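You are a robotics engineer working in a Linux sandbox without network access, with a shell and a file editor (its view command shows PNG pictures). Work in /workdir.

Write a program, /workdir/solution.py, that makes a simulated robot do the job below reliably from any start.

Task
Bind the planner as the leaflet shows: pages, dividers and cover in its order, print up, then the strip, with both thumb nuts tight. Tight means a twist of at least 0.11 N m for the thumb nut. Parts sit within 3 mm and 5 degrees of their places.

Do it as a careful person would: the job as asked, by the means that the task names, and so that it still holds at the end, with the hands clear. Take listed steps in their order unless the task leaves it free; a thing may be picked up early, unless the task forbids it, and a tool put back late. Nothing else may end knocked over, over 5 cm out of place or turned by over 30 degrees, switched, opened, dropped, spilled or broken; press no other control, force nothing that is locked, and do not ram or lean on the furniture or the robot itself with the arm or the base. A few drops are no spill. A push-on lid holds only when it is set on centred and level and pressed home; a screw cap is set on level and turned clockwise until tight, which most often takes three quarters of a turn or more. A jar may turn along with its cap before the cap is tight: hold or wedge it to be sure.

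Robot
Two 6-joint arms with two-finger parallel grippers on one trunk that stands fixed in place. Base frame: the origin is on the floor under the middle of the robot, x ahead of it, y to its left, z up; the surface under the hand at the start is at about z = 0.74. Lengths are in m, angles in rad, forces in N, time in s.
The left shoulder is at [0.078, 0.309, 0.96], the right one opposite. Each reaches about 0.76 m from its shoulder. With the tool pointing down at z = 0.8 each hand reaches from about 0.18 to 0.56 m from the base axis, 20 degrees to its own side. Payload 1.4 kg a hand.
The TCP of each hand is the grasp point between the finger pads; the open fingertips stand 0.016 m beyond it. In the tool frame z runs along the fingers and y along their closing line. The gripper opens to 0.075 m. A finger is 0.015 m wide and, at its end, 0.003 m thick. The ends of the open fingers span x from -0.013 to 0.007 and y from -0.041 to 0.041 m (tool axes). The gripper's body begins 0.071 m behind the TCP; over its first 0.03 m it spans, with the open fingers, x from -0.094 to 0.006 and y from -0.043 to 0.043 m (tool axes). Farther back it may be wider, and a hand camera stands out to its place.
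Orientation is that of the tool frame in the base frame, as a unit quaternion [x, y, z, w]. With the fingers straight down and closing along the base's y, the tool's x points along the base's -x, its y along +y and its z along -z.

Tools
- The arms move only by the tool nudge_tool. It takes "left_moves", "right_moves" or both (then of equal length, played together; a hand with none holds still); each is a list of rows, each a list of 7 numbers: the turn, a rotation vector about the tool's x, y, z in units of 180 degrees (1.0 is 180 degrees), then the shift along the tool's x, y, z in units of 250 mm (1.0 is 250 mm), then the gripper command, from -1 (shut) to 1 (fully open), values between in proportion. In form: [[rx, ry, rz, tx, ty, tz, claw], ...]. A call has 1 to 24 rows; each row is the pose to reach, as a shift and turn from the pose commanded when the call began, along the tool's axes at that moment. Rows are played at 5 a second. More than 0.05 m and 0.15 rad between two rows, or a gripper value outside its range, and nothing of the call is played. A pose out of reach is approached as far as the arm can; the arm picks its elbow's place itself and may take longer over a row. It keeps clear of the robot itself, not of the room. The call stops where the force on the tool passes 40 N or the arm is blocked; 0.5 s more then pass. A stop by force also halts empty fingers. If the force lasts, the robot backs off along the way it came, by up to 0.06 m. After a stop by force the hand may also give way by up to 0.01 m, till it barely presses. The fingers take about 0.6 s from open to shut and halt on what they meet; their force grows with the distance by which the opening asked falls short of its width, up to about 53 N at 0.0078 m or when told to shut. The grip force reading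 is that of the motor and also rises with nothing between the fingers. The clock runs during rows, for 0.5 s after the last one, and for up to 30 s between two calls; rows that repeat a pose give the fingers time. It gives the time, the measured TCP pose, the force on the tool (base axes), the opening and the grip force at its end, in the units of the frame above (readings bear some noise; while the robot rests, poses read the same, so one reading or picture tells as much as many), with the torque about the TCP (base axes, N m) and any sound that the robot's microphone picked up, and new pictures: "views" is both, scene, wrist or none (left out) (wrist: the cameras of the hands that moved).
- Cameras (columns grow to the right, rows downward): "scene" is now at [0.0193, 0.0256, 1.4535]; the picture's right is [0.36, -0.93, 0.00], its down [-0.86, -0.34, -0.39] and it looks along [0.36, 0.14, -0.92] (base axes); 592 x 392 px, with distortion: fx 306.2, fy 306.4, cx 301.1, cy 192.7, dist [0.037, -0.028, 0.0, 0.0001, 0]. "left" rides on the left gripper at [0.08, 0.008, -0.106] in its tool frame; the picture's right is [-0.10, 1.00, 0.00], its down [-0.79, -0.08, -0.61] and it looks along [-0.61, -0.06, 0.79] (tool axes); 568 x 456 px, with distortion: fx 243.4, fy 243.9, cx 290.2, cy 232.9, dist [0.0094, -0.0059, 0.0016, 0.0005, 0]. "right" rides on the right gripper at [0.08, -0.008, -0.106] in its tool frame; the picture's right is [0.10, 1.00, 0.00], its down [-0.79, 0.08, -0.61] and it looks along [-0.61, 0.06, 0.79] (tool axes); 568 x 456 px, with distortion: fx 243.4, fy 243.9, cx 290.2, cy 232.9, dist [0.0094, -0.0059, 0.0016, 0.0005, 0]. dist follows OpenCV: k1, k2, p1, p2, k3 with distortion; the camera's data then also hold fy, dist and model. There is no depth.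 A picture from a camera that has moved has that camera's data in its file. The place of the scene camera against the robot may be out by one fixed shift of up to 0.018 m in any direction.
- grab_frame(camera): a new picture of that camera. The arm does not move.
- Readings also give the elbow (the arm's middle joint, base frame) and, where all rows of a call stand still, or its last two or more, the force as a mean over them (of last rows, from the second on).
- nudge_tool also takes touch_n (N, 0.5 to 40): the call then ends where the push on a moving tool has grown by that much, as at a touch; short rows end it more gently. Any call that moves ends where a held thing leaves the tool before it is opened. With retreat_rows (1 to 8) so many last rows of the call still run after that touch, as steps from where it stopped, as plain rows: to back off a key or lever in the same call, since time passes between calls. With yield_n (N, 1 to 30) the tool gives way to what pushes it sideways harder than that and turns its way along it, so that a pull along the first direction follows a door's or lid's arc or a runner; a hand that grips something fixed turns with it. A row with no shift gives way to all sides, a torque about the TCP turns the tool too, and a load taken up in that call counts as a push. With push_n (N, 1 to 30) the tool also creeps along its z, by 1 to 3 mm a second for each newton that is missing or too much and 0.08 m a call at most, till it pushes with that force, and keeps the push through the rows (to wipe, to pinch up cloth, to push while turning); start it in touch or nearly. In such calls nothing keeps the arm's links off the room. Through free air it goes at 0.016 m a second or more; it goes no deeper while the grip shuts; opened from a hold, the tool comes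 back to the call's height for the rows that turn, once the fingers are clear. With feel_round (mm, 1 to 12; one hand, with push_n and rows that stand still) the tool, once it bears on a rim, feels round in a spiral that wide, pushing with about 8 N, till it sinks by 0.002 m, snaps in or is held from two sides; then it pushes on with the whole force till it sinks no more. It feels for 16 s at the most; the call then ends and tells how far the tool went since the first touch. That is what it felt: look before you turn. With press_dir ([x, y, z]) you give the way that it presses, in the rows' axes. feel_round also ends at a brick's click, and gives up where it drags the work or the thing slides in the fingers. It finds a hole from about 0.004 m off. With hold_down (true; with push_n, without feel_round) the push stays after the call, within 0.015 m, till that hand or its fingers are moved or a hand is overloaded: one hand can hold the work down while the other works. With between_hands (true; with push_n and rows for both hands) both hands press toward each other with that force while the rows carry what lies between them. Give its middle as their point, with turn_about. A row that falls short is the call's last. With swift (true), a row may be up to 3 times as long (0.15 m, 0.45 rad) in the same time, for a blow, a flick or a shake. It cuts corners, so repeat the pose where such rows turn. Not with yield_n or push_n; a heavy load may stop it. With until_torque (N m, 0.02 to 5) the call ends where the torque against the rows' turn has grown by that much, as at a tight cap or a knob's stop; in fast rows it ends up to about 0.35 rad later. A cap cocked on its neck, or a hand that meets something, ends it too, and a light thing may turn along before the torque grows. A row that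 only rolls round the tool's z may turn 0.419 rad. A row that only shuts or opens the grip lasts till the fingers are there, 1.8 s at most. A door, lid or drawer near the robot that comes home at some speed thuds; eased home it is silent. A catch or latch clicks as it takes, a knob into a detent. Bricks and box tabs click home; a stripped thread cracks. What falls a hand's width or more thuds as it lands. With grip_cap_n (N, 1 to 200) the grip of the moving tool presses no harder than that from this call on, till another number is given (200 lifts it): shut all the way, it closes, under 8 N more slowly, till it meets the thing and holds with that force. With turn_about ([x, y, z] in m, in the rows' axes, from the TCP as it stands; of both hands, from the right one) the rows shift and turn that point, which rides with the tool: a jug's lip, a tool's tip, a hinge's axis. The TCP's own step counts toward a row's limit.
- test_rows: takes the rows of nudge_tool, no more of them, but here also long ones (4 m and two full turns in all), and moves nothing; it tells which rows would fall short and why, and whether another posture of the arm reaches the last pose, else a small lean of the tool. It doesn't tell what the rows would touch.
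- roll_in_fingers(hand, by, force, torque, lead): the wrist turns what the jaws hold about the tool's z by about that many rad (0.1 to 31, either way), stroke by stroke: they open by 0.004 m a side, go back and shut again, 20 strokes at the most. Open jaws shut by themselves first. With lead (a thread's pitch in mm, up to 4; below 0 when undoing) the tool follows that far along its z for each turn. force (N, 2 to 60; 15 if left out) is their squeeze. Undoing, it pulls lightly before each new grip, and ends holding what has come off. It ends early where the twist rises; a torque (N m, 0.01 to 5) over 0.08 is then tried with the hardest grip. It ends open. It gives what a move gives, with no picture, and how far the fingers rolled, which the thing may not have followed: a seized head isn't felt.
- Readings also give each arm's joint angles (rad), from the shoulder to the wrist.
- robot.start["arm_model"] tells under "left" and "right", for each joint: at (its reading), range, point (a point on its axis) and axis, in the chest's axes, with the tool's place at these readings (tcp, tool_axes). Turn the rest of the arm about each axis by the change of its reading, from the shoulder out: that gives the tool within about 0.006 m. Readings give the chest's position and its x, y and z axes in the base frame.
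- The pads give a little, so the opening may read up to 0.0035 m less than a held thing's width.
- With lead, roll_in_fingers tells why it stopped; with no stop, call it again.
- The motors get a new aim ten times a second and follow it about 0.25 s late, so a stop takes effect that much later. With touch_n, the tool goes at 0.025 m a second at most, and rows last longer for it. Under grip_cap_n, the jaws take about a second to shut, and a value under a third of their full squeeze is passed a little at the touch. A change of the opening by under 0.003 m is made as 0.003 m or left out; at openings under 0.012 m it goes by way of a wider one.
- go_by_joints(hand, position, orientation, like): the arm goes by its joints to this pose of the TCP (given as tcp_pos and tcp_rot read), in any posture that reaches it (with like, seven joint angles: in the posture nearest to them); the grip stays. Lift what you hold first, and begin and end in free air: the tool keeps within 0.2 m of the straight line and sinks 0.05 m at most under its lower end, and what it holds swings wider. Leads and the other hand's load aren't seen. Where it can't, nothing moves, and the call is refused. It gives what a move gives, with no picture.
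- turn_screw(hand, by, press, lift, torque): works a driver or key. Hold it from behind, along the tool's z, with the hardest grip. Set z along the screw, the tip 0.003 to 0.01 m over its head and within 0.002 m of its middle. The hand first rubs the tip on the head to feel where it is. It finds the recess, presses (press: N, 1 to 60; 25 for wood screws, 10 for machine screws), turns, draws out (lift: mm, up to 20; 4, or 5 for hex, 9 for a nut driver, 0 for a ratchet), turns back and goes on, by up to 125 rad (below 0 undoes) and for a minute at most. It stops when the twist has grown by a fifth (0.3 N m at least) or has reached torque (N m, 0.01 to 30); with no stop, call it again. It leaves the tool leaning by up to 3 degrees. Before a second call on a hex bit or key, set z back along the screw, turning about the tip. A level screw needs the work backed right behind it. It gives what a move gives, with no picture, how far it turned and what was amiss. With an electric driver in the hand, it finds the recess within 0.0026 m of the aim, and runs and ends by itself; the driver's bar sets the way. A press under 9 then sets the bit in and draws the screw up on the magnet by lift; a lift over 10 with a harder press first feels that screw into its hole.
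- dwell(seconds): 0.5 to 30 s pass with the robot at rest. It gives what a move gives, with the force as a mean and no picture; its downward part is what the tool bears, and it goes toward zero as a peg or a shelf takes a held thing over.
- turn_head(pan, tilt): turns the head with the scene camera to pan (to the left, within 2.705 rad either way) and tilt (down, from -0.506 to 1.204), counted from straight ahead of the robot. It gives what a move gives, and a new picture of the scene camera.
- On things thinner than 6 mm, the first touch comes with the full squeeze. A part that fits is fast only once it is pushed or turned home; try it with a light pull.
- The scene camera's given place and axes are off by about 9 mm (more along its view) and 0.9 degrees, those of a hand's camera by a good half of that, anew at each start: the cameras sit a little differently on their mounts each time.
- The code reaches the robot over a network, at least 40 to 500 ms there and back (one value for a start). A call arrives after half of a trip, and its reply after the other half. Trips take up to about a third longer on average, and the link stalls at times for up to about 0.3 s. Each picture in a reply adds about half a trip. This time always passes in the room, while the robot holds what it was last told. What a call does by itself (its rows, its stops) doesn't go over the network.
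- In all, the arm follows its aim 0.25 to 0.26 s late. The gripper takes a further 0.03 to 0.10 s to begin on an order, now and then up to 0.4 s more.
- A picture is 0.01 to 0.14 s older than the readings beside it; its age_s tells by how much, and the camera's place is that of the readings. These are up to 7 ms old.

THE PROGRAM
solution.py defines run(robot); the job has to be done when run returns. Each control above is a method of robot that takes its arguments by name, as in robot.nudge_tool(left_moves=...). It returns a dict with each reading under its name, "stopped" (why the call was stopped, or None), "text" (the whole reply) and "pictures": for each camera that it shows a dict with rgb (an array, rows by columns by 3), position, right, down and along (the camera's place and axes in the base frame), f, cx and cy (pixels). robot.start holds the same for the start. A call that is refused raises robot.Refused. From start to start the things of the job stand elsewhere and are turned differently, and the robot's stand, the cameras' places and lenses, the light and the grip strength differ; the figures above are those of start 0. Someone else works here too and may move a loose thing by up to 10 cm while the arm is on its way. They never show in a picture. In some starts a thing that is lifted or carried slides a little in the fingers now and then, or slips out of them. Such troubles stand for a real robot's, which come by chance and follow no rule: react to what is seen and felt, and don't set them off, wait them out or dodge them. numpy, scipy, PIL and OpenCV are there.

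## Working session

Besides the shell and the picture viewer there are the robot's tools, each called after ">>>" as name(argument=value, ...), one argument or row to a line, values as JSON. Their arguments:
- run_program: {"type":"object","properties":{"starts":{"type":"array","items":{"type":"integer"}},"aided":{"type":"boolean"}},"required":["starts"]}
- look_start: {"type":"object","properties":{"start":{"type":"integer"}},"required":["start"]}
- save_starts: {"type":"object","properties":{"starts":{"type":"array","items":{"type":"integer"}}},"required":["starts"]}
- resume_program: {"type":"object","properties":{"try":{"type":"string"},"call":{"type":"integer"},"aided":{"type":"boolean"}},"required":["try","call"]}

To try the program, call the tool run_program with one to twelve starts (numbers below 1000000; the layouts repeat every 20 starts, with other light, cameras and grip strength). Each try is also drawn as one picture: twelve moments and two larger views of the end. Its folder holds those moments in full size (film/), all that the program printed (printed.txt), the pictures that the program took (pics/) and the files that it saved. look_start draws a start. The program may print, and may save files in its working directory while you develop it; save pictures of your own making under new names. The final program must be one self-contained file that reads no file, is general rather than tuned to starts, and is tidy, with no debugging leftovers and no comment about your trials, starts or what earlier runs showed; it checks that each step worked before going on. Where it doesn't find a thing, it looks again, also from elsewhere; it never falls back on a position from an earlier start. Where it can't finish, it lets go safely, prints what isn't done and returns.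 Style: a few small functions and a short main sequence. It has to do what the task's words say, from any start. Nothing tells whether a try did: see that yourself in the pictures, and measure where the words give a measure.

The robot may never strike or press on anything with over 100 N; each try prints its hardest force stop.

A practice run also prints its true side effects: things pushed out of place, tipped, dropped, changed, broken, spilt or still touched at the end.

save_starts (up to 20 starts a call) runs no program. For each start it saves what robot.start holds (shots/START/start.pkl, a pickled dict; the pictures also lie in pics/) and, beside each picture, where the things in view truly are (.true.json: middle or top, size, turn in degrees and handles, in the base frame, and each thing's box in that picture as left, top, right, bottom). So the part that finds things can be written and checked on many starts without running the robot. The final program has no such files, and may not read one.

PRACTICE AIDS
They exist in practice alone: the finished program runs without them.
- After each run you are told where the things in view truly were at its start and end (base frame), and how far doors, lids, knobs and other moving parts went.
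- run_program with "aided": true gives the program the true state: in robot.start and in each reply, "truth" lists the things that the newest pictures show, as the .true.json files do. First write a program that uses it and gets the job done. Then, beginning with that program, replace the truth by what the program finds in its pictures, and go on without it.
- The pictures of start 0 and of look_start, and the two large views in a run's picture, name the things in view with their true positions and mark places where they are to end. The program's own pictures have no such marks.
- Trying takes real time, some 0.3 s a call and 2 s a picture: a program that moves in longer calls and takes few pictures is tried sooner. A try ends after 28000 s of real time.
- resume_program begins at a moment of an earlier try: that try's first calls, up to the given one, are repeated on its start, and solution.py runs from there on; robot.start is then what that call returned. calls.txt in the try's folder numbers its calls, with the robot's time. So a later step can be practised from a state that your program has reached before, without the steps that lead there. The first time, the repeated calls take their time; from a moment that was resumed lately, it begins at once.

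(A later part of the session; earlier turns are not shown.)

```bash
cd /workdir; ls; ls src; wc -l src/*
```

```text
__pycache__
an1.py
an2.py
an3.py
an4.py
an4b.py
an5.py
an6.py
build.py
cal.pkl
core.py
dev.py
devwrap.py
ds.py
e1.py
e2.py
e3.py
e4.py
e5.py
kin.py
lg.py
pics
pv.py
runs
shots
solution.py
src
start0
t1.py
t10.py
t11.py
t12.py
t13.py
t14.py
t15.py
t16.py
t17.py
t2.py
t3.py
t4.py
t5.py
t6.py
t7.py
t8.py
t9.py
tr.py
v
view.py
vis.py
10_head.py
20_vision.py
30_arm.py
40_find.py
50_plan.py
60_handle.py
  189 src/10_head.py
  251 src/20_vision.py
  230 src/30_arm.py
  153 src/40_find.py
   96 src/50_plan.py
  190 src/60_handle.py
 1109 total
```

```bash
cd /workdir; cat src/10_head.py src/20_vision.py
```

```text
"""Binds the post-bound planner: threads pages, dividers, cover and strip on the posts and screws the nuts tight.

Poses are 4x4 matrices in the base frame. A part's frame lies in the middle of its top face, x along its
length and y toward its holes. A hand's frame has the tool's axes and lies between the fingertips.
"""
import functools
import itertools
from dataclasses import dataclass

import cv2
import numpy as np
from scipy.ndimage import gaussian_filter1d
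from scipy.optimize import least_squares
from scipy.spatial.transform import Rotation

TABLE = 0.74
TRAY, RAILS = TABLE + 0.004, TABLE + 0.012
FAR_EDGE = 0.66
POST_TOP = TABLE + 0.0475
CLEAR = POST_TOP + 0.018
HOLE_X, HOLE_Y, HOLE_RADIUS = 0.052, 0.018, 0.003
NUT_HEIGHT = 0.0135
OPEN = 0.075

# Colours against the white cloth: log(red / green), log(blue / green), log(brightness).
TINTS = {
    "pale green": (-0.26, -0.18, 0.0), "green": (-0.57, -0.46, -0.35),
    "pale yellow": (0.05, -0.44, 0.1), "yellow": (0.15, -1.15, 0.05),
    "pale pink": (0.27, 0.12, 0.05), "pink": (0.62, 0.23, -0.08),
    "purple": (0.18, 0.36, -0.1), "brown": (0.27, -0.29, -0.65), "wood": (0.27, -0.52, -0.25),
    "white": (0.0, 0.0, 0.0), "grey": (0.0, 0.02, -0.8),
}


@dataclass(eq=False)
class Part:
    name: str
    tint: str
    thick: float
    length: float = 0.150
    width: float = 0.056
    corner: float = 0.004
    hole_y: float = HOLE_Y
    printed: bool = False
    on_posts: bool = False
    pose: np.ndarray = None

    @property
    def round(self):
        return self.length == self.width


PLANNER = Part("planner", "purple", 0.05)


class Trouble(Exception):
    """A step did not work out and may be tried again."""


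class Missing(Exception):
    """Something that the job needs is not to be had."""


# ---------------------------------------------------------------- geometry

def turn(vector):
    return cv2.Rodrigues(np.array(vector, float))[0]


def turn_of(matrix):
    return Rotation.from_matrix(matrix[:3, :3]).as_rotvec()


def frame(position=(0, 0, 0), axes=None):
    pose = np.eye(4)
    pose[:3, 3] = position
    if axes is not None:
        pose[:3, :3] = axes
    return pose


def inverse(pose):
    return frame(-pose[:3, :3].T @ pose[:3, 3], pose[:3, :3].T)


def step_of(numbers):
    """The pose given by a shift and a rotation vector."""
    return frame(numbers[:3], turn(numbers[3:6]))


def numbers_of(pose):
    return np.r_[pose[:3, 3], turn_of(pose)]


def apply(pose, points):
    return np.asarray(points) @ pose[:3, :3].T + pose[:3, 3]


def flat(x, y, z, yaw):
    return frame((x, y, z), turn((0, 0, yaw)))


def yaw_of(pose):
    return np.arctan2(pose[1, 0], pose[0, 0])


def tilt_of(pose):
    return np.arccos(min(1.0, abs(pose[2, 2])))


def levelled(pose, z=None):
    return flat(pose[0, 3], pose[1, 3], pose[2, 3] if z is None else z, yaw_of(pose))


def raised(pose, height):
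    return frame((0, 0, height)) @ pose


def apart(a, b):
    return np.linalg.norm(a[:2, 3] - b[:2, 3])


def between(a, b, share):
    swing = turn(share * turn_of(b[:3, :3] @ a[:3, :3].T))
    return frame(a[:3, 3] + share * (b[:3, 3] - a[:3, 3]), swing @ a[:3, :3])


def wrap(angle):
    return (angle + np.pi) % (2 * np.pi) - np.pi


def squared_up(axes):
    return Rotation.from_matrix(np.array(axes, float).T).as_matrix()


HALF_TURN = flat(0, 0, 0, np.pi)
JOINTS = [0, 1, 3, 4, 5, 6]


def same_way_round(pose, other):
    return pose if abs(wrap(yaw_of(pose) - yaw_of(other))) < np.pi / 2 else pose @ HALF_TURN


class Chain:
    """Kinematics of one arm: a turret, three joints in an upright plane, a sideways lean and a roll."""

    def __init__(self, model, chest):
        self.at = np.array(model["at"])[JOINTS]
        self.low, self.high = np.array(model["range"])[JOINTS].T
        self.points = np.array(model["point"])[JOINTS] + chest
        self.axes = np.array([a / np.linalg.norm(a) for a in np.array(model["axis"])[JOINTS]])
        self.home = frame(np.array(model["tcp"]) + chest, squared_up(model["tool_axes"]))
        p = self.points
        wrist = p[5] + self.axes[5] * ((p[4] - p[5]) @ self.axes[5])
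        self.wrist = apply(inverse(self.home), wrist)
        self.links = np.linalg.norm([(p[1] - p[0]) * (1, 1, 0), p[2] - p[1], p[3] - p[2], wrist - p[3]], axis=1)
        self.zero = self.angles(self.home)
        self.signs = np.array([np.sign(self.angles(self.forward(self.at + 0.05 * e)) - self.zero) @ e
                               for e in np.eye(6)])

    def forward(self, joints):
        pose = np.eye(4)
        for point, axis, angle in zip(self.points, self.axes, joints - self.at):
            swing = turn(axis * angle)
            pose = pose @ frame(point - swing @ point, swing)
        return pose @ self.home

    def angles(self, pose):
        offset, upper, fore, last = self.links
        wrist = apply(pose, self.wrist)
        dx, dy = wrist[:2] - self.points[0, :2]
        turret = np.arctan2(dy, dx)
        axes = turn((0, 0, -turret)) @ pose[:3, :3]
        dip = np.arctan2(axes[0, 2], axes[2, 2]) % (2 * np.pi)
        across = np.array([np.cos(dip), 0, -np.sin(dip)]) @ axes
        out = np.hypot(dx, dy) - offset - last * np.sin(dip)
        up = wrist[2] - self.points[1, 2] - last * np.cos(dip)
        bend = np.arccos(np.clip((out ** 2 + up ** 2 - upper ** 2 - fore ** 2) / (2 * upper * fore), -1, 1))
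        shoulder = np.arctan2(out, up) - np.arctan2(fore * np.sin(bend), upper + fore * np.cos(bend))
        lean = np.arcsin(np.clip(axes[1, 2], -1, 1))
        return np.array([turret, shoulder, bend, dip - shoulder - bend, lean, np.arctan2(across[1], across[0])])

    def backward(self, pose):
        return self.at + self.signs * (self.angles(pose) - self.zero)

    def room(self, joints):
        """How far (rad) the nearest joint is from its stop, or the elbow from being nearly straight."""
        bend = self.zero[2] + joints[2] - self.at[2]
        return min((joints - self.low).min(), (self.high - joints).min(), 0.5 * (bend - 0.15))


# ---------------------------------------------------------------- pictures

def camera_pose(shot):
    return frame(shot["position"], squared_up([shot["right"], shot["down"], shot["along"]]))


class Picture:
    """One picture with the camera's pose, its colours and the pixels that are hidden by the hand."""

    def __init__(self, shot, pose, white=None):
        self.rgb, self.pose = shot["rgb"].astype(np.float32), pose
        self.focal, self.middle = np.array([shot["f"], shot["fy"]]), np.array([shot["cx"], shot["cy"]])
        self.lens = np.array(shot["dist"], float)
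        self.free = np.ones(self.rgb.shape[:2], np.float32)
        self.white = white

    def project(self, points):
        p = apply(inverse(self.pose), points)
        depth = np.maximum(p[..., 2], 1e-3)
        x, y = p[..., 0] / depth, p[..., 1] / depth
        k1, k2, p1, p2, k3 = self.lens
        r = np.minimum(x * x + y * y, 2.5)
        gain = 1 + r * (k1 + r * (k2 + r * k3))
        bent = [x * gain + 2 * p1 * x * y + p2 * (r + 2 * x * x), y * gain + p1 * (r + 2 * y * y) + 2 * p2 * x * y]
        return np.stack(bent, -1) * self.focal + self.middle

    def hide(self, corners, margin=3):
        hull = cv2.convexHull(np.clip(self.project(corners), -3000, 3000).round().astype(np.int32))
        cv2.fillConvexPoly(self.free, hull, 0)
        cv2.polylines(self.free, [hull], True, 0, 2 * margin)

    def find_white(self):
        """The colour of the table cloth in this picture."""
        pixels = self.project(grid(np.array([0.45, 0.15]), 0.6, 0.005, TABLE) * (0.35, 1, 1) + (0.3, 0, 0))
        rgb = sample(self.rgb, pixels)[sample(self.free, pixels) > 0.9]
        rgb = rgb[rgb.max(1) < 250]
        return np.median(rgb[rgb.min(1) >= np.percentile(rgb.min(1), 80)], 0)

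    def tints(self):
        log = np.log(cv2.GaussianBlur(self.rgb, (0, 0), 0.7) / np.float32(self.white) + 0.03)
        return np.dstack([log[..., 0] - log[..., 1], log[..., 2] - log[..., 1], log.max(2)])

    def odds(self):
        weights = np.float32((25, 25, 5))
        seen, known = self.tints.reshape(-1, 3) * weights, np.float32(list(TINTS.values())) * weights
        squares = (known ** 2).sum(1)[:, None] - 2 * known @ seen.T + np.einsum("ij,ij->i", seen, seen)
        odds = np.exp(-np.sqrt(np.clip(squares, 0, 900)))
        return dict(zip(TINTS, (odds / (odds.sum(0) + 1e-5)).reshape(-1, *self.free.shape)))

    def likeness(self, tint):
        """For each pixel, from 0 to 1, how much it looks like that tint rather than any other."""
        if tint == "brass":
            return np.clip(-0.7 - 2 * self.tints[..., 1], 0, 1)
        if tint != "wood":
            return self.odds[tint]
        brownish, light = self.odds["wood"] + self.odds["brown"], self.tints[..., 2]
        around = (cv2.blur(brownish * light, (71, 71)) + 0.3 * TINTS["brown"][2]) / (cv2.blur(brownish, (71, 71)) + 0.3)
        return brownish * np.clip(0.1 + 3.5 * (light - around), 0.2, 1)


def sample(image, pixels):
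    places = np.clip(pixels, -9, 2000).astype(np.float32).reshape(len(pixels), -1, 2)
    return cv2.remap(image, places, None, cv2.INTER_LINEAR).reshape(pixels.shape[:-1] + image.shape[2:])


def grid(middle, radius, spacing, z):
    ticks = np.arange(-radius, radius, spacing)
    x, y = np.meshgrid(middle[0] + ticks, middle[1] + ticks)
    return np.dstack([x, y, np.full_like(x, z)])


def beyond(part, pose, points):
    """How far the points lie outside the part's outline."""
    local = abs(apply(inverse(pose), points)[..., :2]) - (part.length / 2, part.width / 2) + part.corner
    return np.linalg.norm(np.maximum(local, 0), axis=-1) - part.corner


@functools.cache
def outline_kernel(part, yaw, spacing):
    """Weights that add up a part's face and take off the band around it."""
    half = int((part.length / 2 + 0.017) / spacing)
    outside = beyond(part, flat(0, 0, 0, yaw), grid((spacing / 2,) * 2, (half + 0.5) * spacing - 1e-6, spacing, 0))
    face, band = outside < 0, (outside > 0.002) & (outside < 0.010)
    return np.float32(face / face.sum() - band / band.sum())


def find_shapes(picture, part, middle, radius, z, count=1):
    """The best places (score, level pose) for the part's outline within a radius; either way round."""
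    spacing = 0.0025 if radius < 0.15 or part.width < 0.03 else 0.005
    points = grid(middle, radius + 0.09, spacing, z)
    pixels = picture.project(points)
    evidence = (sample(picture.likeness(part.tint), pixels) - 0.5) * sample(picture.free, pixels)
    yaws = np.radians(np.arange(0, 180, 180 if part.round else 4))
    scores = np.array([cv2.filter2D(evidence, -1, outline_kernel(part, yaw, spacing), borderType=cv2.BORDER_CONSTANT)
                       for yaw in yaws])
    best, yaws = scores.max(0), yaws[scores.argmax(0)]
    best[(np.linalg.norm(points[..., :2] - middle, axis=2) > radius) | (points[..., 0] > FAR_EDGE)] = -1
    found = []
    for _ in range(count):
        at = np.unravel_index(best.argmax(), best.shape)
        found.append((float(best[at]), flat(*points[at], yaws[at])))
        best[np.linalg.norm(points - points[at], axis=2) < 0.05] = -1
    return found


def rim(part):
    """Points on the edge of the part's top face, and the outward direction at each."""
    if part.round:
        return part.corner * circle(40), circle(40)
    x, y = part.length / 2 - part.corner, part.width / 2 - part.corner
    rows = [(u, s * y, 0, s) for s in (1, -1) for u in np.linspace(-x, x, 40)]
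    rows += [(s * x, v, s, 0) for s in (1, -1) for v in np.linspace(-y, y, int(part.width / 0.0025))]
    rows += [(s * x, t * y, s * np.cos(a), t * np.sin(a))
             for s in (1, -1) for t in (1, -1) for a in (0.3, 0.65, 0.95, 1.3)]
    rows = np.array(rows)
    normals = np.c_[rows[:, 2:], np.zeros(len(rows))]
    return np.c_[rows[:, :2], np.zeros(len(rows))] + part.corner * normals, normals


def holes(part):
    return np.array([(s * HOLE_X, part.hole_y, 0) for s in (-1, 1)])


def circle(count):
    angles = np.arange(count) * 2 * np.pi / count
    return np.c_[np.cos(angles), np.sin(angles), np.zeros(count)]


def hole_rims(part):
    ring = circle(16)
    return np.vstack([hole + HOLE_RADIUS * ring for hole in holes(part)]), np.vstack([-ring, -ring])


def find_edges(picture, image, pose, points, normals, reach):
    """Looks across each edge point for the steepest change nearby; gives its pixel, direction and strength."""
    pixels = picture.project(apply(pose, points))
    tangent = picture.project(apply(pose, points + 1e-3 * np.cross((0, 0, 1), normals))) - pixels
    tangent /= np.linalg.norm(tangent, axis=1)[:, None] + 1e-9
    out = tangent[:, ::-1] * (1, -1)
    out *= np.sign(((picture.project(apply(pose, points + 1e-3 * normals)) - pixels) * out).sum(1))[:, None]
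    ticks = np.arange(-reach - 2, reach + 2.01, 0.25)
    line = pixels[:, None] + ticks[:, None] * out[:, None]
    profile = sum(sample(image, line + k * tangent[:, None]) for k in (-0.7, 0, 0.7)) / 3
    slope = 4 * gaussian_filter1d(profile, 2.0, axis=1, order=1)
    steep = np.linalg.norm(slope, axis=2) if slope.ndim == 3 else np.maximum(-slope, 0)
    steep *= sample(picture.free, line) > 0.99
    peak = (steep >= np.roll(steep, 1, 1)) & (steep > np.roll(steep, -1, 1)) & (abs(ticks) <= reach)
    k = np.clip((steep * peak * np.exp(-(ticks / reach) ** 2)).argmax(1), 1, len(ticks) - 2)
    before, here, after = (steep[np.arange(len(k)), k + d] for d in (-1, 0, 1))
    shift = ticks[k] + 0.25 * np.clip(0.5 * (before - after) / np.minimum(before - 2 * here + after, -1e-6), -1, 1)
    seen = sample(picture.free, pixels) > 0.99
    return pixels + shift[:, None] * out, out, here * (before > 0) * (after > 0) * peak.any(1) * seen


def settle(picture, pose, expected, spread, points, pixels, out, weights, slack):
    """The pose that puts the points on the found edges, held toward the expected pose within the spread."""
    def misses(p):
        return ((picture.project(apply(p, points)) - pixels) * out).sum(1)

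    for _ in range(5):
        miss = misses(pose)
        slopes = np.array([misses(pose @ step_of(1e-5 * e)) - miss for e in np.eye(6)]).T / 1e-5
        trust = weights / (1 + (miss / slack) ** 2) / (0.6 + slack) ** 2
        pull = numbers_of(inverse(pose) @ expected) / np.square(spread)
        normal = slopes.T @ (slopes * trust[:, None]) + np.diag(1 / np.square(spread))
        pose = pose @ step_of(np.linalg.solve(normal, pull - slopes.T @ (trust * miss)))
    return pose, misses(pose)


def spreads(side, height, tilt, yaw):
    return np.array([side, side, height, tilt, tilt, yaw])


def fit_part(picture, part, expected, spread, reaches=(20, 12, 6, 3), punched=False):
    """Fits the part's edges near the expected pose. Gives the pose and the share of seen edge points that agree."""
    pose, likeness = expected, picture.likeness(part.tint)
    points, normals = rim(part)
    for reach in reaches:
        facing = ((apply(inverse(pose), picture.pose[:3, 3]) - points) * normals).sum(1) > 0
        shape = points - np.outer(facing, (0, 0, part.thick))
        pixels, out, strength = find_edges(picture, likeness, pose, shape, normals, reach)
        pose, _ = settle(picture, pose, expected, spread, shape, pixels, out, 1.0 * (strength > 0.06), reach / 4)
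    if punched:
        points, normals = (np.vstack(pair) for pair in zip((points, normals), hole_rims(part)))
    for reach in (2.5, 1.5):
        facing = ((apply(inverse(pose), picture.pose[:3, 3]) - points) * normals).sum(1) > 0
        top, foot = (picture.project(apply(pose, points - (0, 0, z))) for z in (0, part.thick))
        pixels, out, _ = find_edges(picture, picture.rgb, pose, points, normals, reach)
        flank = facing * abs(((foot - top) * out).sum(1))
        shape = points - np.outer((flank > 0) & (flank < 2.5), (0, 0, part.thick / 2))
        pixels, out, strength = find_edges(picture, picture.rgb, pose, shape, normals, reach)
        weights = (strength > 4) / (1 + np.minimum(flank, 2))
        pose, miss = settle(picture, pose, expected, spread, shape, pixels, out, weights, 0.35)
    seen = sample(picture.free, top) > 0.99
    return pose, ((abs(miss) < 0.8) & (strength > 4)).sum() / max(seen.sum(), 20)


def face_colours(picture, part, pose):
    face = grid((0, 0), 0.5, 0.02, 0) * (part.length - 0.02, part.width - 0.008, 0)
    pixels = picture.project(apply(pose, face))
    return sample(picture.rgb, pixels)[sample(picture.free, pixels) > 0.99]


def shows_print(picture, part, pose):
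    """Whether there is white print on the part's face."""
    rgb = face_colours(picture, part, pose)
    rgb = rgb / np.median(rgb, 0)
    return np.mean((rgb[:, 1] > 1.2 * rgb[:, 2]) & (rgb[:, 2] > 0.95)) > 0.04


def hole_marks(picture, part, pose):
    """How clearly the holes, or the posts that stand in them, show where the pose puts them."""
    if part.on_posts:
        spots = np.array([hole + (0, 0, z) for hole in holes(part) for z in np.linspace(0.002, 0.03, 6)])
        brass = np.clip(-0.2 - 2 * picture.tints[..., 1], 0, 1) * picture.free
        return sample(brass, picture.project(apply(pose, spots))).mean()
    face = np.median(face_colours(picture, part, pose), 0)
    spots = holes(part)[:, None] + np.vstack([0.0008 * circle(8), 0.006 * circle(8)])
    pixels = picture.project(apply(pose, spots))
    odd = np.linalg.norm(sample(picture.rgb, pixels) - face, axis=2) / np.linalg.norm(face)
    return np.mean((odd[:, :8].mean(1) - odd[:, 8:].mean(1)) * sample(picture.free, pixels).min(1))


def box(pose, part, grow=0.0):
    """The corners of the part at that pose."""
    halves = (part.length / 2 + grow, part.width / 2 + grow)
    return apply(pose, [(x * halves[0], y * halves[1], z) for x in (1, -1) for y in (1, -1) for z in (0, -part.thick)])


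def finger_corners(side, opening):
    """The corners of one finger in the hand's frame."""
    rows = [(0.006, 0, 0), (0.006, 0.003, 0), (-0.004, 0, 0), (-0.004, 0.003, 0), (-0.05, 0, -0.048),
            (-0.09, 0, -0.08), (0.006, 0, -0.085), (0.006, 0.032, -0.072), (-0.05, 0.032, -0.072)]
    return (np.array(rows) + (0, opening / 2, 0)) * (1, side, 1)


PALM = np.array([(x, y, z) for x in (0.008, -0.094) for y in (0.075, -0.075) for z in (-0.082, -0.125)])


def find_tip(brightest, near):
    """The pixel of a dark fingertip that points up in the picture."""
    left, top = (near - 24).astype(int)
    patch = cv2.resize(brightest[top:top + 56, left:left + 48], None, fx=4, fy=4, interpolation=cv2.INTER_CUBIC)
    finger, ground = np.percentile(patch[-40:], 15), np.percentile(patch[:100], 50)
    _, labels = cv2.connectedComponents(np.uint8(patch < 0.5 * (finger + ground)))
    rows, columns = np.nonzero(labels == np.bincount(labels[-1][labels[-1] > 0], minlength=2).argmax())
    return (np.array([columns[rows < rows.min() + 5].mean(), rows.min()]) + 0.5) / 4 - 0.5 + (left, top)
```

```bash
cd /workdir; cat src/30_arm.py src/40_find.py
```

```text
# ---------------------------------------------------------------- arms

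TIP = frame((0, 0, 0.016))
TIP_MARKS = np.array([(0.0053, y, -0.0007) for y in (-0.0398, 0.0398)])
BANDS = np.array([0.006, 0.021, 0.016, 0.012, 0.012, 0.012])
PLAY = np.array([0.003, 0.0015, 0.0003, 0.0008, 0.0014, 0.001])


def pointing(yaw, pitch=0.0, roll=0.0):
    """A hand that points down, its camera behind it as seen along the yaw, leaning forward by the pitch."""
    return frame(axes=turn((0, 0, yaw)) @ turn((roll, 0, 0)) @ turn((0, np.pi - pitch, 0)))


class Arm:
    """One arm: what its readings truly mean, and moves that allow for the friction and play in its joints."""

    def __init__(self, robot, side):
        start = robot.start
        self.robot, self.side = robot, side
        self.chain = Chain(start["arm_model"][side], np.array(start["chest position"]))
        self.offsets, self.sag, self.heading, self.slack, self.joints = np.zeros((5, 6))
        self.base, self.white, self.claw, self.load, self.held = np.eye(4), None, OPEN, None, None
        self.read(start)
        self.eye = self.mount = inverse(self.hand_at(self.joints)) @ camera_pose(start["pictures"][side])
        self.rest()

    def read(self, reply):
        axes = Rotation.from_quat(reply[self.side + "_tcp_rot"]).as_matrix()
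        self.note_joints(self.chain.backward(frame(reply[self.side + "_tcp_pos"], axes)))
        self.reply, self.opening = reply, reply[self.side + "_opening"]

    def note_joints(self, joints):
        self.slack = np.clip(self.slack + joints - self.joints, -PLAY, PLAY)
        self.joints = joints

    def hand_at(self, joints):
        return self.base @ self.chain.forward(joints + self.offsets) @ TIP

    def joints_for(self, hand):
        return self.chain.backward(inverse(self.base) @ hand @ inverse(TIP)) - self.offsets

    @property
    def hand(self):
        return self.hand_at(self.joints - self.slack)

    def polar(self, point):
        """Bearing and distance of a point from the arm's first axis."""
        x, y = point[:2] - self.chain.points[0, :2]
        return np.arctan2(y, x), np.hypot(x, y)

    def spot(self, bearing, distance, z):
        return np.r_[self.chain.points[0, :2] + distance * np.array([np.cos(bearing), np.sin(bearing)]), z]

    def room(self, hand):
        """How far (rad) the pose is from the joints' stops and from bringing the hand or its camera to the body."""
        joints = self.joints_for(hand)
        room = self.chain.room(joints)
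        if room < 0 or hand[0, 3] > 0.36:
            return room
        tip = self.chain.forward(joints) @ TIP
        x, y, z = (tip @ self.mount)[:3, 3]
        beam = max(x - 0.2, z - 0.877, abs(y) - 0.465)
        return min(room, 10 * min(beam, self.polar(tip[:3, 3])[1] - 0.2, np.hypot(*tip[:2, 3]) - 0.25))

    def ease(self, hand):
        """The room at the pose and on the way up from it; more than enough counts as enough."""
        room = min(self.room(hand), 0.25)
        return room if room < 0 else min(room, self.room(raised(hand, max(0.01, CLEAR - hand[2, 3]))))

    def rest(self):
        """Makes the present pose the aim, after a call that has left the aim unknown."""
        tool = self.chain.forward(self.joints)
        like = self.reply[self.side + "_joint angles"]
        try:
            self.read(self.robot.go_by_joints(hand=self.side, position=tool[:3, 3].tolist(), like=like,
                                              orientation=Rotation.from_matrix(tool[:3, :3]).as_quat().tolist()))
        except self.robot.Refused:
            pass
        self.aim, self.heading = tool, np.zeros(6)

    def play(self, aims, passing=None, **options):
        """Sends the aims to the arm, with rows in between where they lie far apart. Tells whether all were reached."""
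        rows = []
        for a, b in zip([self.aim] + aims, aims):
            step = numbers_of(inverse(a) @ b)
            count = int(max(np.linalg.norm(step[:3]) / 0.048, np.linalg.norm(step[3:]) / 0.145)) + 1
            rows += [between(a, b, (k + 1) / count) for k in range(count)]
        for first in range(0, len(rows), 24):
            steps = [numbers_of(inverse(self.aim) @ row) for row in rows[first:first + 24]]
            moves = [[*map(float, s[3:] / np.pi), *map(float, s[:3] / 0.25), 2 * self.claw / OPEN - 1] for s in steps]
            reply = self.robot.nudge_tool(**{self.side + "_moves": moves}, **options)
            if passing is not None and first + 24 >= len(rows):
                for joints in passing:
                    self.note_joints(joints)
            self.read(reply)
            self.aim = rows[first + len(steps) - 1]
            if reply["stopped"] or "out of reach" in reply["text"]:
                self.rest()
                return False
        return True

    def follow(self, path, hold=4, learn=0.7, **options):
        """Moves through the joint angles, each joint's aim ahead of it by what its friction holds back."""
        aims, motors, slack = [], [self.joints], self.slack
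        for joints in path:
            slack = np.where(abs(joints + slack - motors[-1]) > 3e-4, np.sign(joints + slack - motors[-1]) * PLAY, slack)
            motors.append(joints + slack)
            change = motors[-1] - motors[-2]
            self.heading = np.where(abs(change) > 3e-4, np.sign(change), self.heading)
            if not aims:
                aims.append(self.chain.forward(motors[0] + self.sag + 0.8 * BANDS * self.heading))
            aims.append(self.chain.forward(motors[-1] + self.sag + BANDS * self.heading))
        done = self.play(aims + aims[-1:] * hold, passing=motors[:-2] if len(motors) > 5 else None, **options)
        if done and hold > 2:
            self.sag = np.clip(self.sag + learn * np.clip(motors[-1] - self.joints, -0.01, 0.01), -0.025, 0.025)
        return done

    def line(self, start, target, step):
        """Joint angles on the way round the arm's foot to the target, closer together toward the end."""
        ends = []
        for hand in (start, target):
            (bearing, distance), yaw = self.polar(hand[:3, 3]), yaw_of(hand @ pointing(0))
            lean = turn_of(flat(0, 0, 0, -yaw) @ hand @ pointing(0))
            ends.append(np.r_[bearing, distance, hand[2, 3], bearing + wrap(yaw - bearing), lean])
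        change = ends[1] - ends[0]
        span = max(np.linalg.norm(change[:3] * (ends[0][1], 1, 1)) / step, np.linalg.norm(change[3:]) / 0.11, 1e-6)
        left = [k for k in [*np.arange(int(span) + 1, 0, -1) - 0.2, 0.4, 0.2, 0.08] if k < span - 0.05]
        ways = [ends[1] - change * k / span for k in left + [0]]
        return [self.joints_for(frame(self.spot(*w[:3]), turn((0, 0, w[3])) @ turn(w[4:])) @ pointing(0)) for w in ways]

    def move(self, *targets, step=0.03, **options):
        """Moves the hand through the targets."""
        legs = zip((self.hand,) + targets, targets)
        return self.follow([joints for start, target in legs for joints in self.line(start, target, step)], **options)

    def travel(self, target, **options):
        """Goes up clear of the posts, across and down to the target."""
        here = self.hand
        over = [raised(hand, CLEAR - hand[2, 3]) for hand in (here, target) if hand[2, 3] < CLEAR]
        near = apart(here, target) < 0.025 and np.linalg.norm(turn_of(inverse(here) @ target)) < 0.2
        return self.move(*([] if near else over), target, **options)

    def home_in(self, target):
        """Comes down on the target with every joint in motion, which ends most closely where it is meant to."""
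        joints = self.joints_for(target)
        back = self.joints_for(raised(target, 0.015)) - joints
        back = np.where(back < -1e-4, -1, 1) * np.maximum(abs(back), 0.018)
        self.move(self.hand_at(joints + back), hold=1)
        return self.follow([joints + share * back for share in (0.7, 0.45, 0.25, 0.1, 0)], learn=0.5)

    def park(self):
        bearing = 0.7 if self.side == "left" else -0.7
        target = frame(self.spot(bearing, 0.28, 0.95)) @ pointing(bearing)
        if np.linalg.norm((self.hand - target)[:3, 3]) > 0.03:
            self.travel(target, hold=1, step=0.04)

    def grip(self, opening, **options):
        self.claw = opening
        self.play([self.aim] * 3, **options)

    def look(self):
        """A new picture of the hand's camera, with the hand itself masked."""
        shot = self.robot.grab_frame(camera=self.side)["pictures"][self.side]
        picture = Picture(shot, self.hand @ self.eye, self.white)
        for corners in (finger_corners(1, self.opening), finger_corners(-1, self.opening), PALM):
            picture.hide(apply(self.hand, corners))
        return picture

    def view(self, point, height, yaw=0.0, pitch=0.1, roll=0.0):
        """A pose in reach from which the camera, that high over the point, sees it clear of the fingers; or None."""
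        for share, more in itertools.product((1, 0.5, 0), (0, 0.12, -0.12, 0.25, -0.25, 0.4, 0.55)):
            axes = pointing(self.polar(point)[0] + share * yaw, min(pitch + more, 0.7), roll)[:3, :3]
            ray = axes @ (-0.25, 0, 1)
            hand = frame(point + ray * height / ray[2] - axes @ self.eye[:3, 3], axes)
            hand[2, 3] = max(hand[2, 3], CLEAR)
            if self.room(hand) > 0.08:
                return hand
        return None


def fit_arm(arm, views, tips, lens, height):
    """Fits the joints' offsets and the camera's place so that all views agree on one level part at that height."""
    def use(x):
        arm.offsets, arm.eye, arm.base = np.r_[0, x[:5]], arm.mount @ step_of(x[5:11]), frame((0, 0, x[11]))

    def misses(x):
        use(x)
        lens.pose, spot = arm.eye, inverse(flat(x[12], x[13], height, x[14]))
        errors = [numbers_of(spot @ arm.hand_at(joints) @ arm.eye @ seen) for joints, seen in views]
        errors = np.ravel(errors / spreads(0.0007, 0.0007, 0.006, 0.0025))
        errors = np.r_[errors, [] if tips is None else (lens.project(TIP_MARKS) - tips).ravel() / 0.4]
        return np.r_[np.arcsinh(errors / 2) * 2, x[:12] / np.repeat([0.04, 0.006, 0.01, 0.003], [5, 3, 3, 1])]

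    last = arm.hand_at(views[-1][0]) @ arm.eye @ views[-1][1]
    use(least_squares(misses, np.r_[np.zeros(12), last[:2, 3], yaw_of(last)], x_scale=0.01).x)
    drift = np.mean([(arm.hand_at(joints) - arm.chain.forward(joints) @ TIP)[:2, 3] for joints, _ in views], 0)
    arm.base[:2, 3] = -drift


VIEWS = [(0.21, 0, 0.15, 0), (0.24, 0.6, 0.0, 0.15), (0.17, 1.1, 0.35, -0.2), (0.19, 0.4, 0.5, 0.25),
         (0.17, 0, -0.1, -0.25), (0.25, -0.3, 0.45, -0.1), (0.18, -1.1, 0.1, 0.25), (0.21, -0.7, 0.4, -0.25),
         (0.16, -0.2, 0.25, 0.1), (0.19, 0.3, 0.1, -0.1)]


def calibrate(arm, part):
    """Looks at one resting part from many sides to learn where the hand and its camera truly are."""
    views, brightest, height = [], 0, part.pose[2, 3]
    for above, yaw, pitch, roll in VIEWS:
        middle = part.pose[:3, 3]
        hand = arm.view(middle, above, yaw, pitch, roll)
        if hand is None or not arm.move(hand):
            continue
        picture = arm.look()
        brightest = np.maximum(brightest, picture.rgb.max(2))
        _, rough = find_shapes(picture, part, middle[:2], 0.12, height)[0]
        pose, share = fit_part(picture, part, same_way_round(rough, part.pose), spreads(0.01, 0.01, 0.06, 0.1))
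        note('cal', share=share, pose=pose)
        if share > 0.8:
            views.append((arm.joints - arm.slack, inverse(picture.pose) @ pose))
            fit_arm(arm, views, None, picture, height)
            part.pose = levelled(arm.hand @ arm.eye @ views[-1][1], height)
    if len(views) < 4:
        return False
    picture.pose = arm.eye
    tips = np.array([find_tip(brightest, near) for near in picture.project(TIP_MARKS)])
    fit_arm(arm, views, tips, picture, height)
    note('calibrated', side=arm.side, views=len(views), offsets=arm.offsets, base=arm.base, eye=arm.eye)
    return True


# ---------------------------------------------------------------- finding things

LOOKOUTS = {"left": [(0.29, 0.5), (0.49, 0.5), (0.49, 0.22), (0.29, 0.22)],
            "right": [(0.29, -0.22), (0.49, -0.22), (0.49, 0.02), (0.29, 0.02)]}


class Bench:
    """The two arms and what is known about the things on the table."""

    def __init__(self, robot):
        self.arms = [Arm(robot, side) for side in LOOKOUTS]
        colours = ("green", "yellow", "pink")
        self.blocks = [Part(colour + " pages", "pale " + colour, 0.008) for colour in colours]
        self.dividers = [Part(colour + " divider", colour, 0.002) for colour in colours]
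        self.sheets = [*itertools.chain(*zip(self.blocks, self.dividers)), Part("front cover", "purple", 0.002, printed=True),
                       Part("strip", "wood", 0.005, width=0.018, hole_y=0.0)]
        self.nuts = [Part("thumb nut", "brass", NUT_HEIGHT, 0.02, 0.02, 0.01) for _ in range(2)]
        self.bound = [Part("back cover", "purple", 0.0025, on_posts=True)]
        self.trays, self.vacant = [], []

    def loose(self):
        return [part for part in self.sheets + self.nuts if not part.on_posts]

    def top(self):
        """The topmost full-size sheet on the posts; its pose stands for the whole planner."""
        return [part for part in self.bound if part.hole_y and not part.round][-1]

    def level(self, part):
        """The height at which the part's top face is looked for."""
        if part.on_posts:
            return TABLE + sum(under.thick for under in self.bound[:self.bound.index(part) + 1])
        return part.thick + (TABLE + 0.002 if part.round else RAILS)

    def use(self, arm):
        for other in self.arms:
            if other is not arm:
                other.park()
        return arm


def matches(picture, part, middle, radius, z, count=1):
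    """Where the part may lie within the radius, best first, as (quality, pose)."""
    found = []
    for score, pose in find_shapes(picture, part, middle[:2], radius, z, count):
        if score < 0.33:
            break
        if part.round:
            pose, share = fit_part(picture, part, pose, spreads(0.01, 0.0005, 0.001, 0.001), reaches=(6, 3))
            found.append((share * (score - 0.1), pose))
            continue
        pose, share = fit_part(picture, part, pose, spreads(0.01, 0.008, 0.03, 0.05), reaches=(10, 5, 3))
        if share < 0.5 or part.tint == "purple" and shows_print(picture, part, pose) != part.printed:
            continue
        if part.on_posts and part.name != "back cover":
            found.append((share * score, same_way_round(pose, part.pose)))
            continue
        marks, pose = max(((hole_marks(picture, part, p), p) for p in (pose, pose @ HALF_TURN)), key=lambda m: m[0])
        found.append((share * score * np.clip(0.5 + 4 * marks, 0.5, 1), pose))
    return sorted([match for match in found if match[0] > 0.3], key=lambda match: -match[0])


def survey(bench, shift=0.0):
    """Pictures of the whole table, taken by both hands from above."""
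    pictures = []
    for arm in bench.arms:
        for x, y in LOOKOUTS[bench.use(arm).side]:
            hand = arm.view(np.array((x + shift, y + shift, TABLE)), 0.31, 8 * shift, 0.1 + 0.15 * (x > 0.4))
            if hand is not None:
                arm.travel(hand, step=0.04)
                pictures.append(arm.look())
    return pictures


def hints(bench, pictures, part):
    """The distinct places where the pictures seem to show the part, best first."""
    found, places = [], []
    for picture in pictures:
        ray = picture.pose[:3, :3] @ (0, -0.3, 1)
        middle = picture.pose[:3, 3] + ray * (TABLE - picture.pose[2, 3]) / ray[2]
        found += matches(picture, part, middle, 0.26, bench.level(part), 2 + part.round)
    for _, pose in sorted(found, key=lambda match: -match[0]):
        if all(apart(pose, place) > 0.03 for place in places):
            places.append(pose)
    note('hints', name=part.name, found=found)
    return places


def inspect(bench, part, hint, arm=None):
    """Takes a close look at the place. Tells whether the part is there or nearby, and notes its pose."""
    arm = bench.use(arm or min(bench.arms, key=lambda a: a.polar(hint[:3, 3])[1]))
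    for _ in range(2):
        hand = arm.view(hint[:3, 3], 0.19)
        if hand is None:
            return False
        arm.travel(hand)
        picture = arm.look()
        if not part.on_posts:
            picture.hide(box(levelled(bench.top().pose, POST_TOP + 0.008), PLANNER))
        found = [pose for quality, pose in matches(picture, part, hint[:3, 3], 0.12, bench.level(part), 2) if quality > 0.4]
        note('inspect', name=part.name, side=arm.side, hint=hint, found=found)
        if not found:
            return False
        part.pose = min(found, key=lambda pose: apart(pose, hint))
        if apart(part.pose, hint) < 0.03:
            break
        hint = part.pose
    return True


def locate(bench, part, arm=None):
    """Looks for the part where it was, then all over the table, then from other sides."""
    if part.pose is not None and inspect(bench, part, part.pose, arm):
        return
    for shift in (0.0, 0.05, -0.05):
        if any(inspect(bench, part, hint) for hint in hints(bench, survey(bench, shift), part)[:4]):
            return
    raise Missing(f"the {part.name} was not found")


def calibrate_on(bench, arm, parts):
    """Calibrates the arm on whichever of the parts it sees best."""
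    for bearing in (0.4, 0.0, 0.8, -0.4):
        middle = bench.use(arm).spot(bearing, 0.35, TABLE)
        arm.travel(arm.view(middle, 0.33), step=0.04)
        picture = arm.look()
        picture.white = picture.find_white()
        found = [(quality - 2 * abs(arm.polar(pose[:3, 3])[1] - 0.36), part, pose) for part in parts
                 for quality, pose in matches(picture, part, middle, 0.25, bench.level(part)) if quality > 0.45]
        if found:
            _, part, pose = max(found, key=lambda match: match[0])
            part.pose, arm.white = levelled(pose, bench.level(part)), picture.white
            if calibrate(arm, part):
                return
    raise Missing(f"the {arm.side} hand's camera could not be calibrated")


def take_stock(bench):
    """Calibrates both arms and finds the parts and their trays."""
    for arm, parts in zip(bench.arms, (bench.blocks, bench.dividers)):
        calibrate_on(bench, arm, parts)
    pictures = survey(bench)
    for part in bench.bound + bench.sheets:
        part.pose = next(iter(hints(bench, pictures, part)), None)
    for nut, pose in zip(bench.nuts, hints(bench, pictures, bench.nuts[0])):
        nut.pose = pose
    for part in bench.bound + bench.sheets + bench.nuts:
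        if part.pose is None:
            locate(bench, part)
    for parts in (bench.blocks, bench.dividers):
        x, y, yaw = np.median([(*part.pose[:2, 3], yaw_of(part.pose)) for part in parts], 0)
        bench.trays.append(Part("tray", "grey", 0.012, 0.3, 0.28, pose=flat(x, y, RAILS, yaw) @ frame((0.056, 0, 0))))
```

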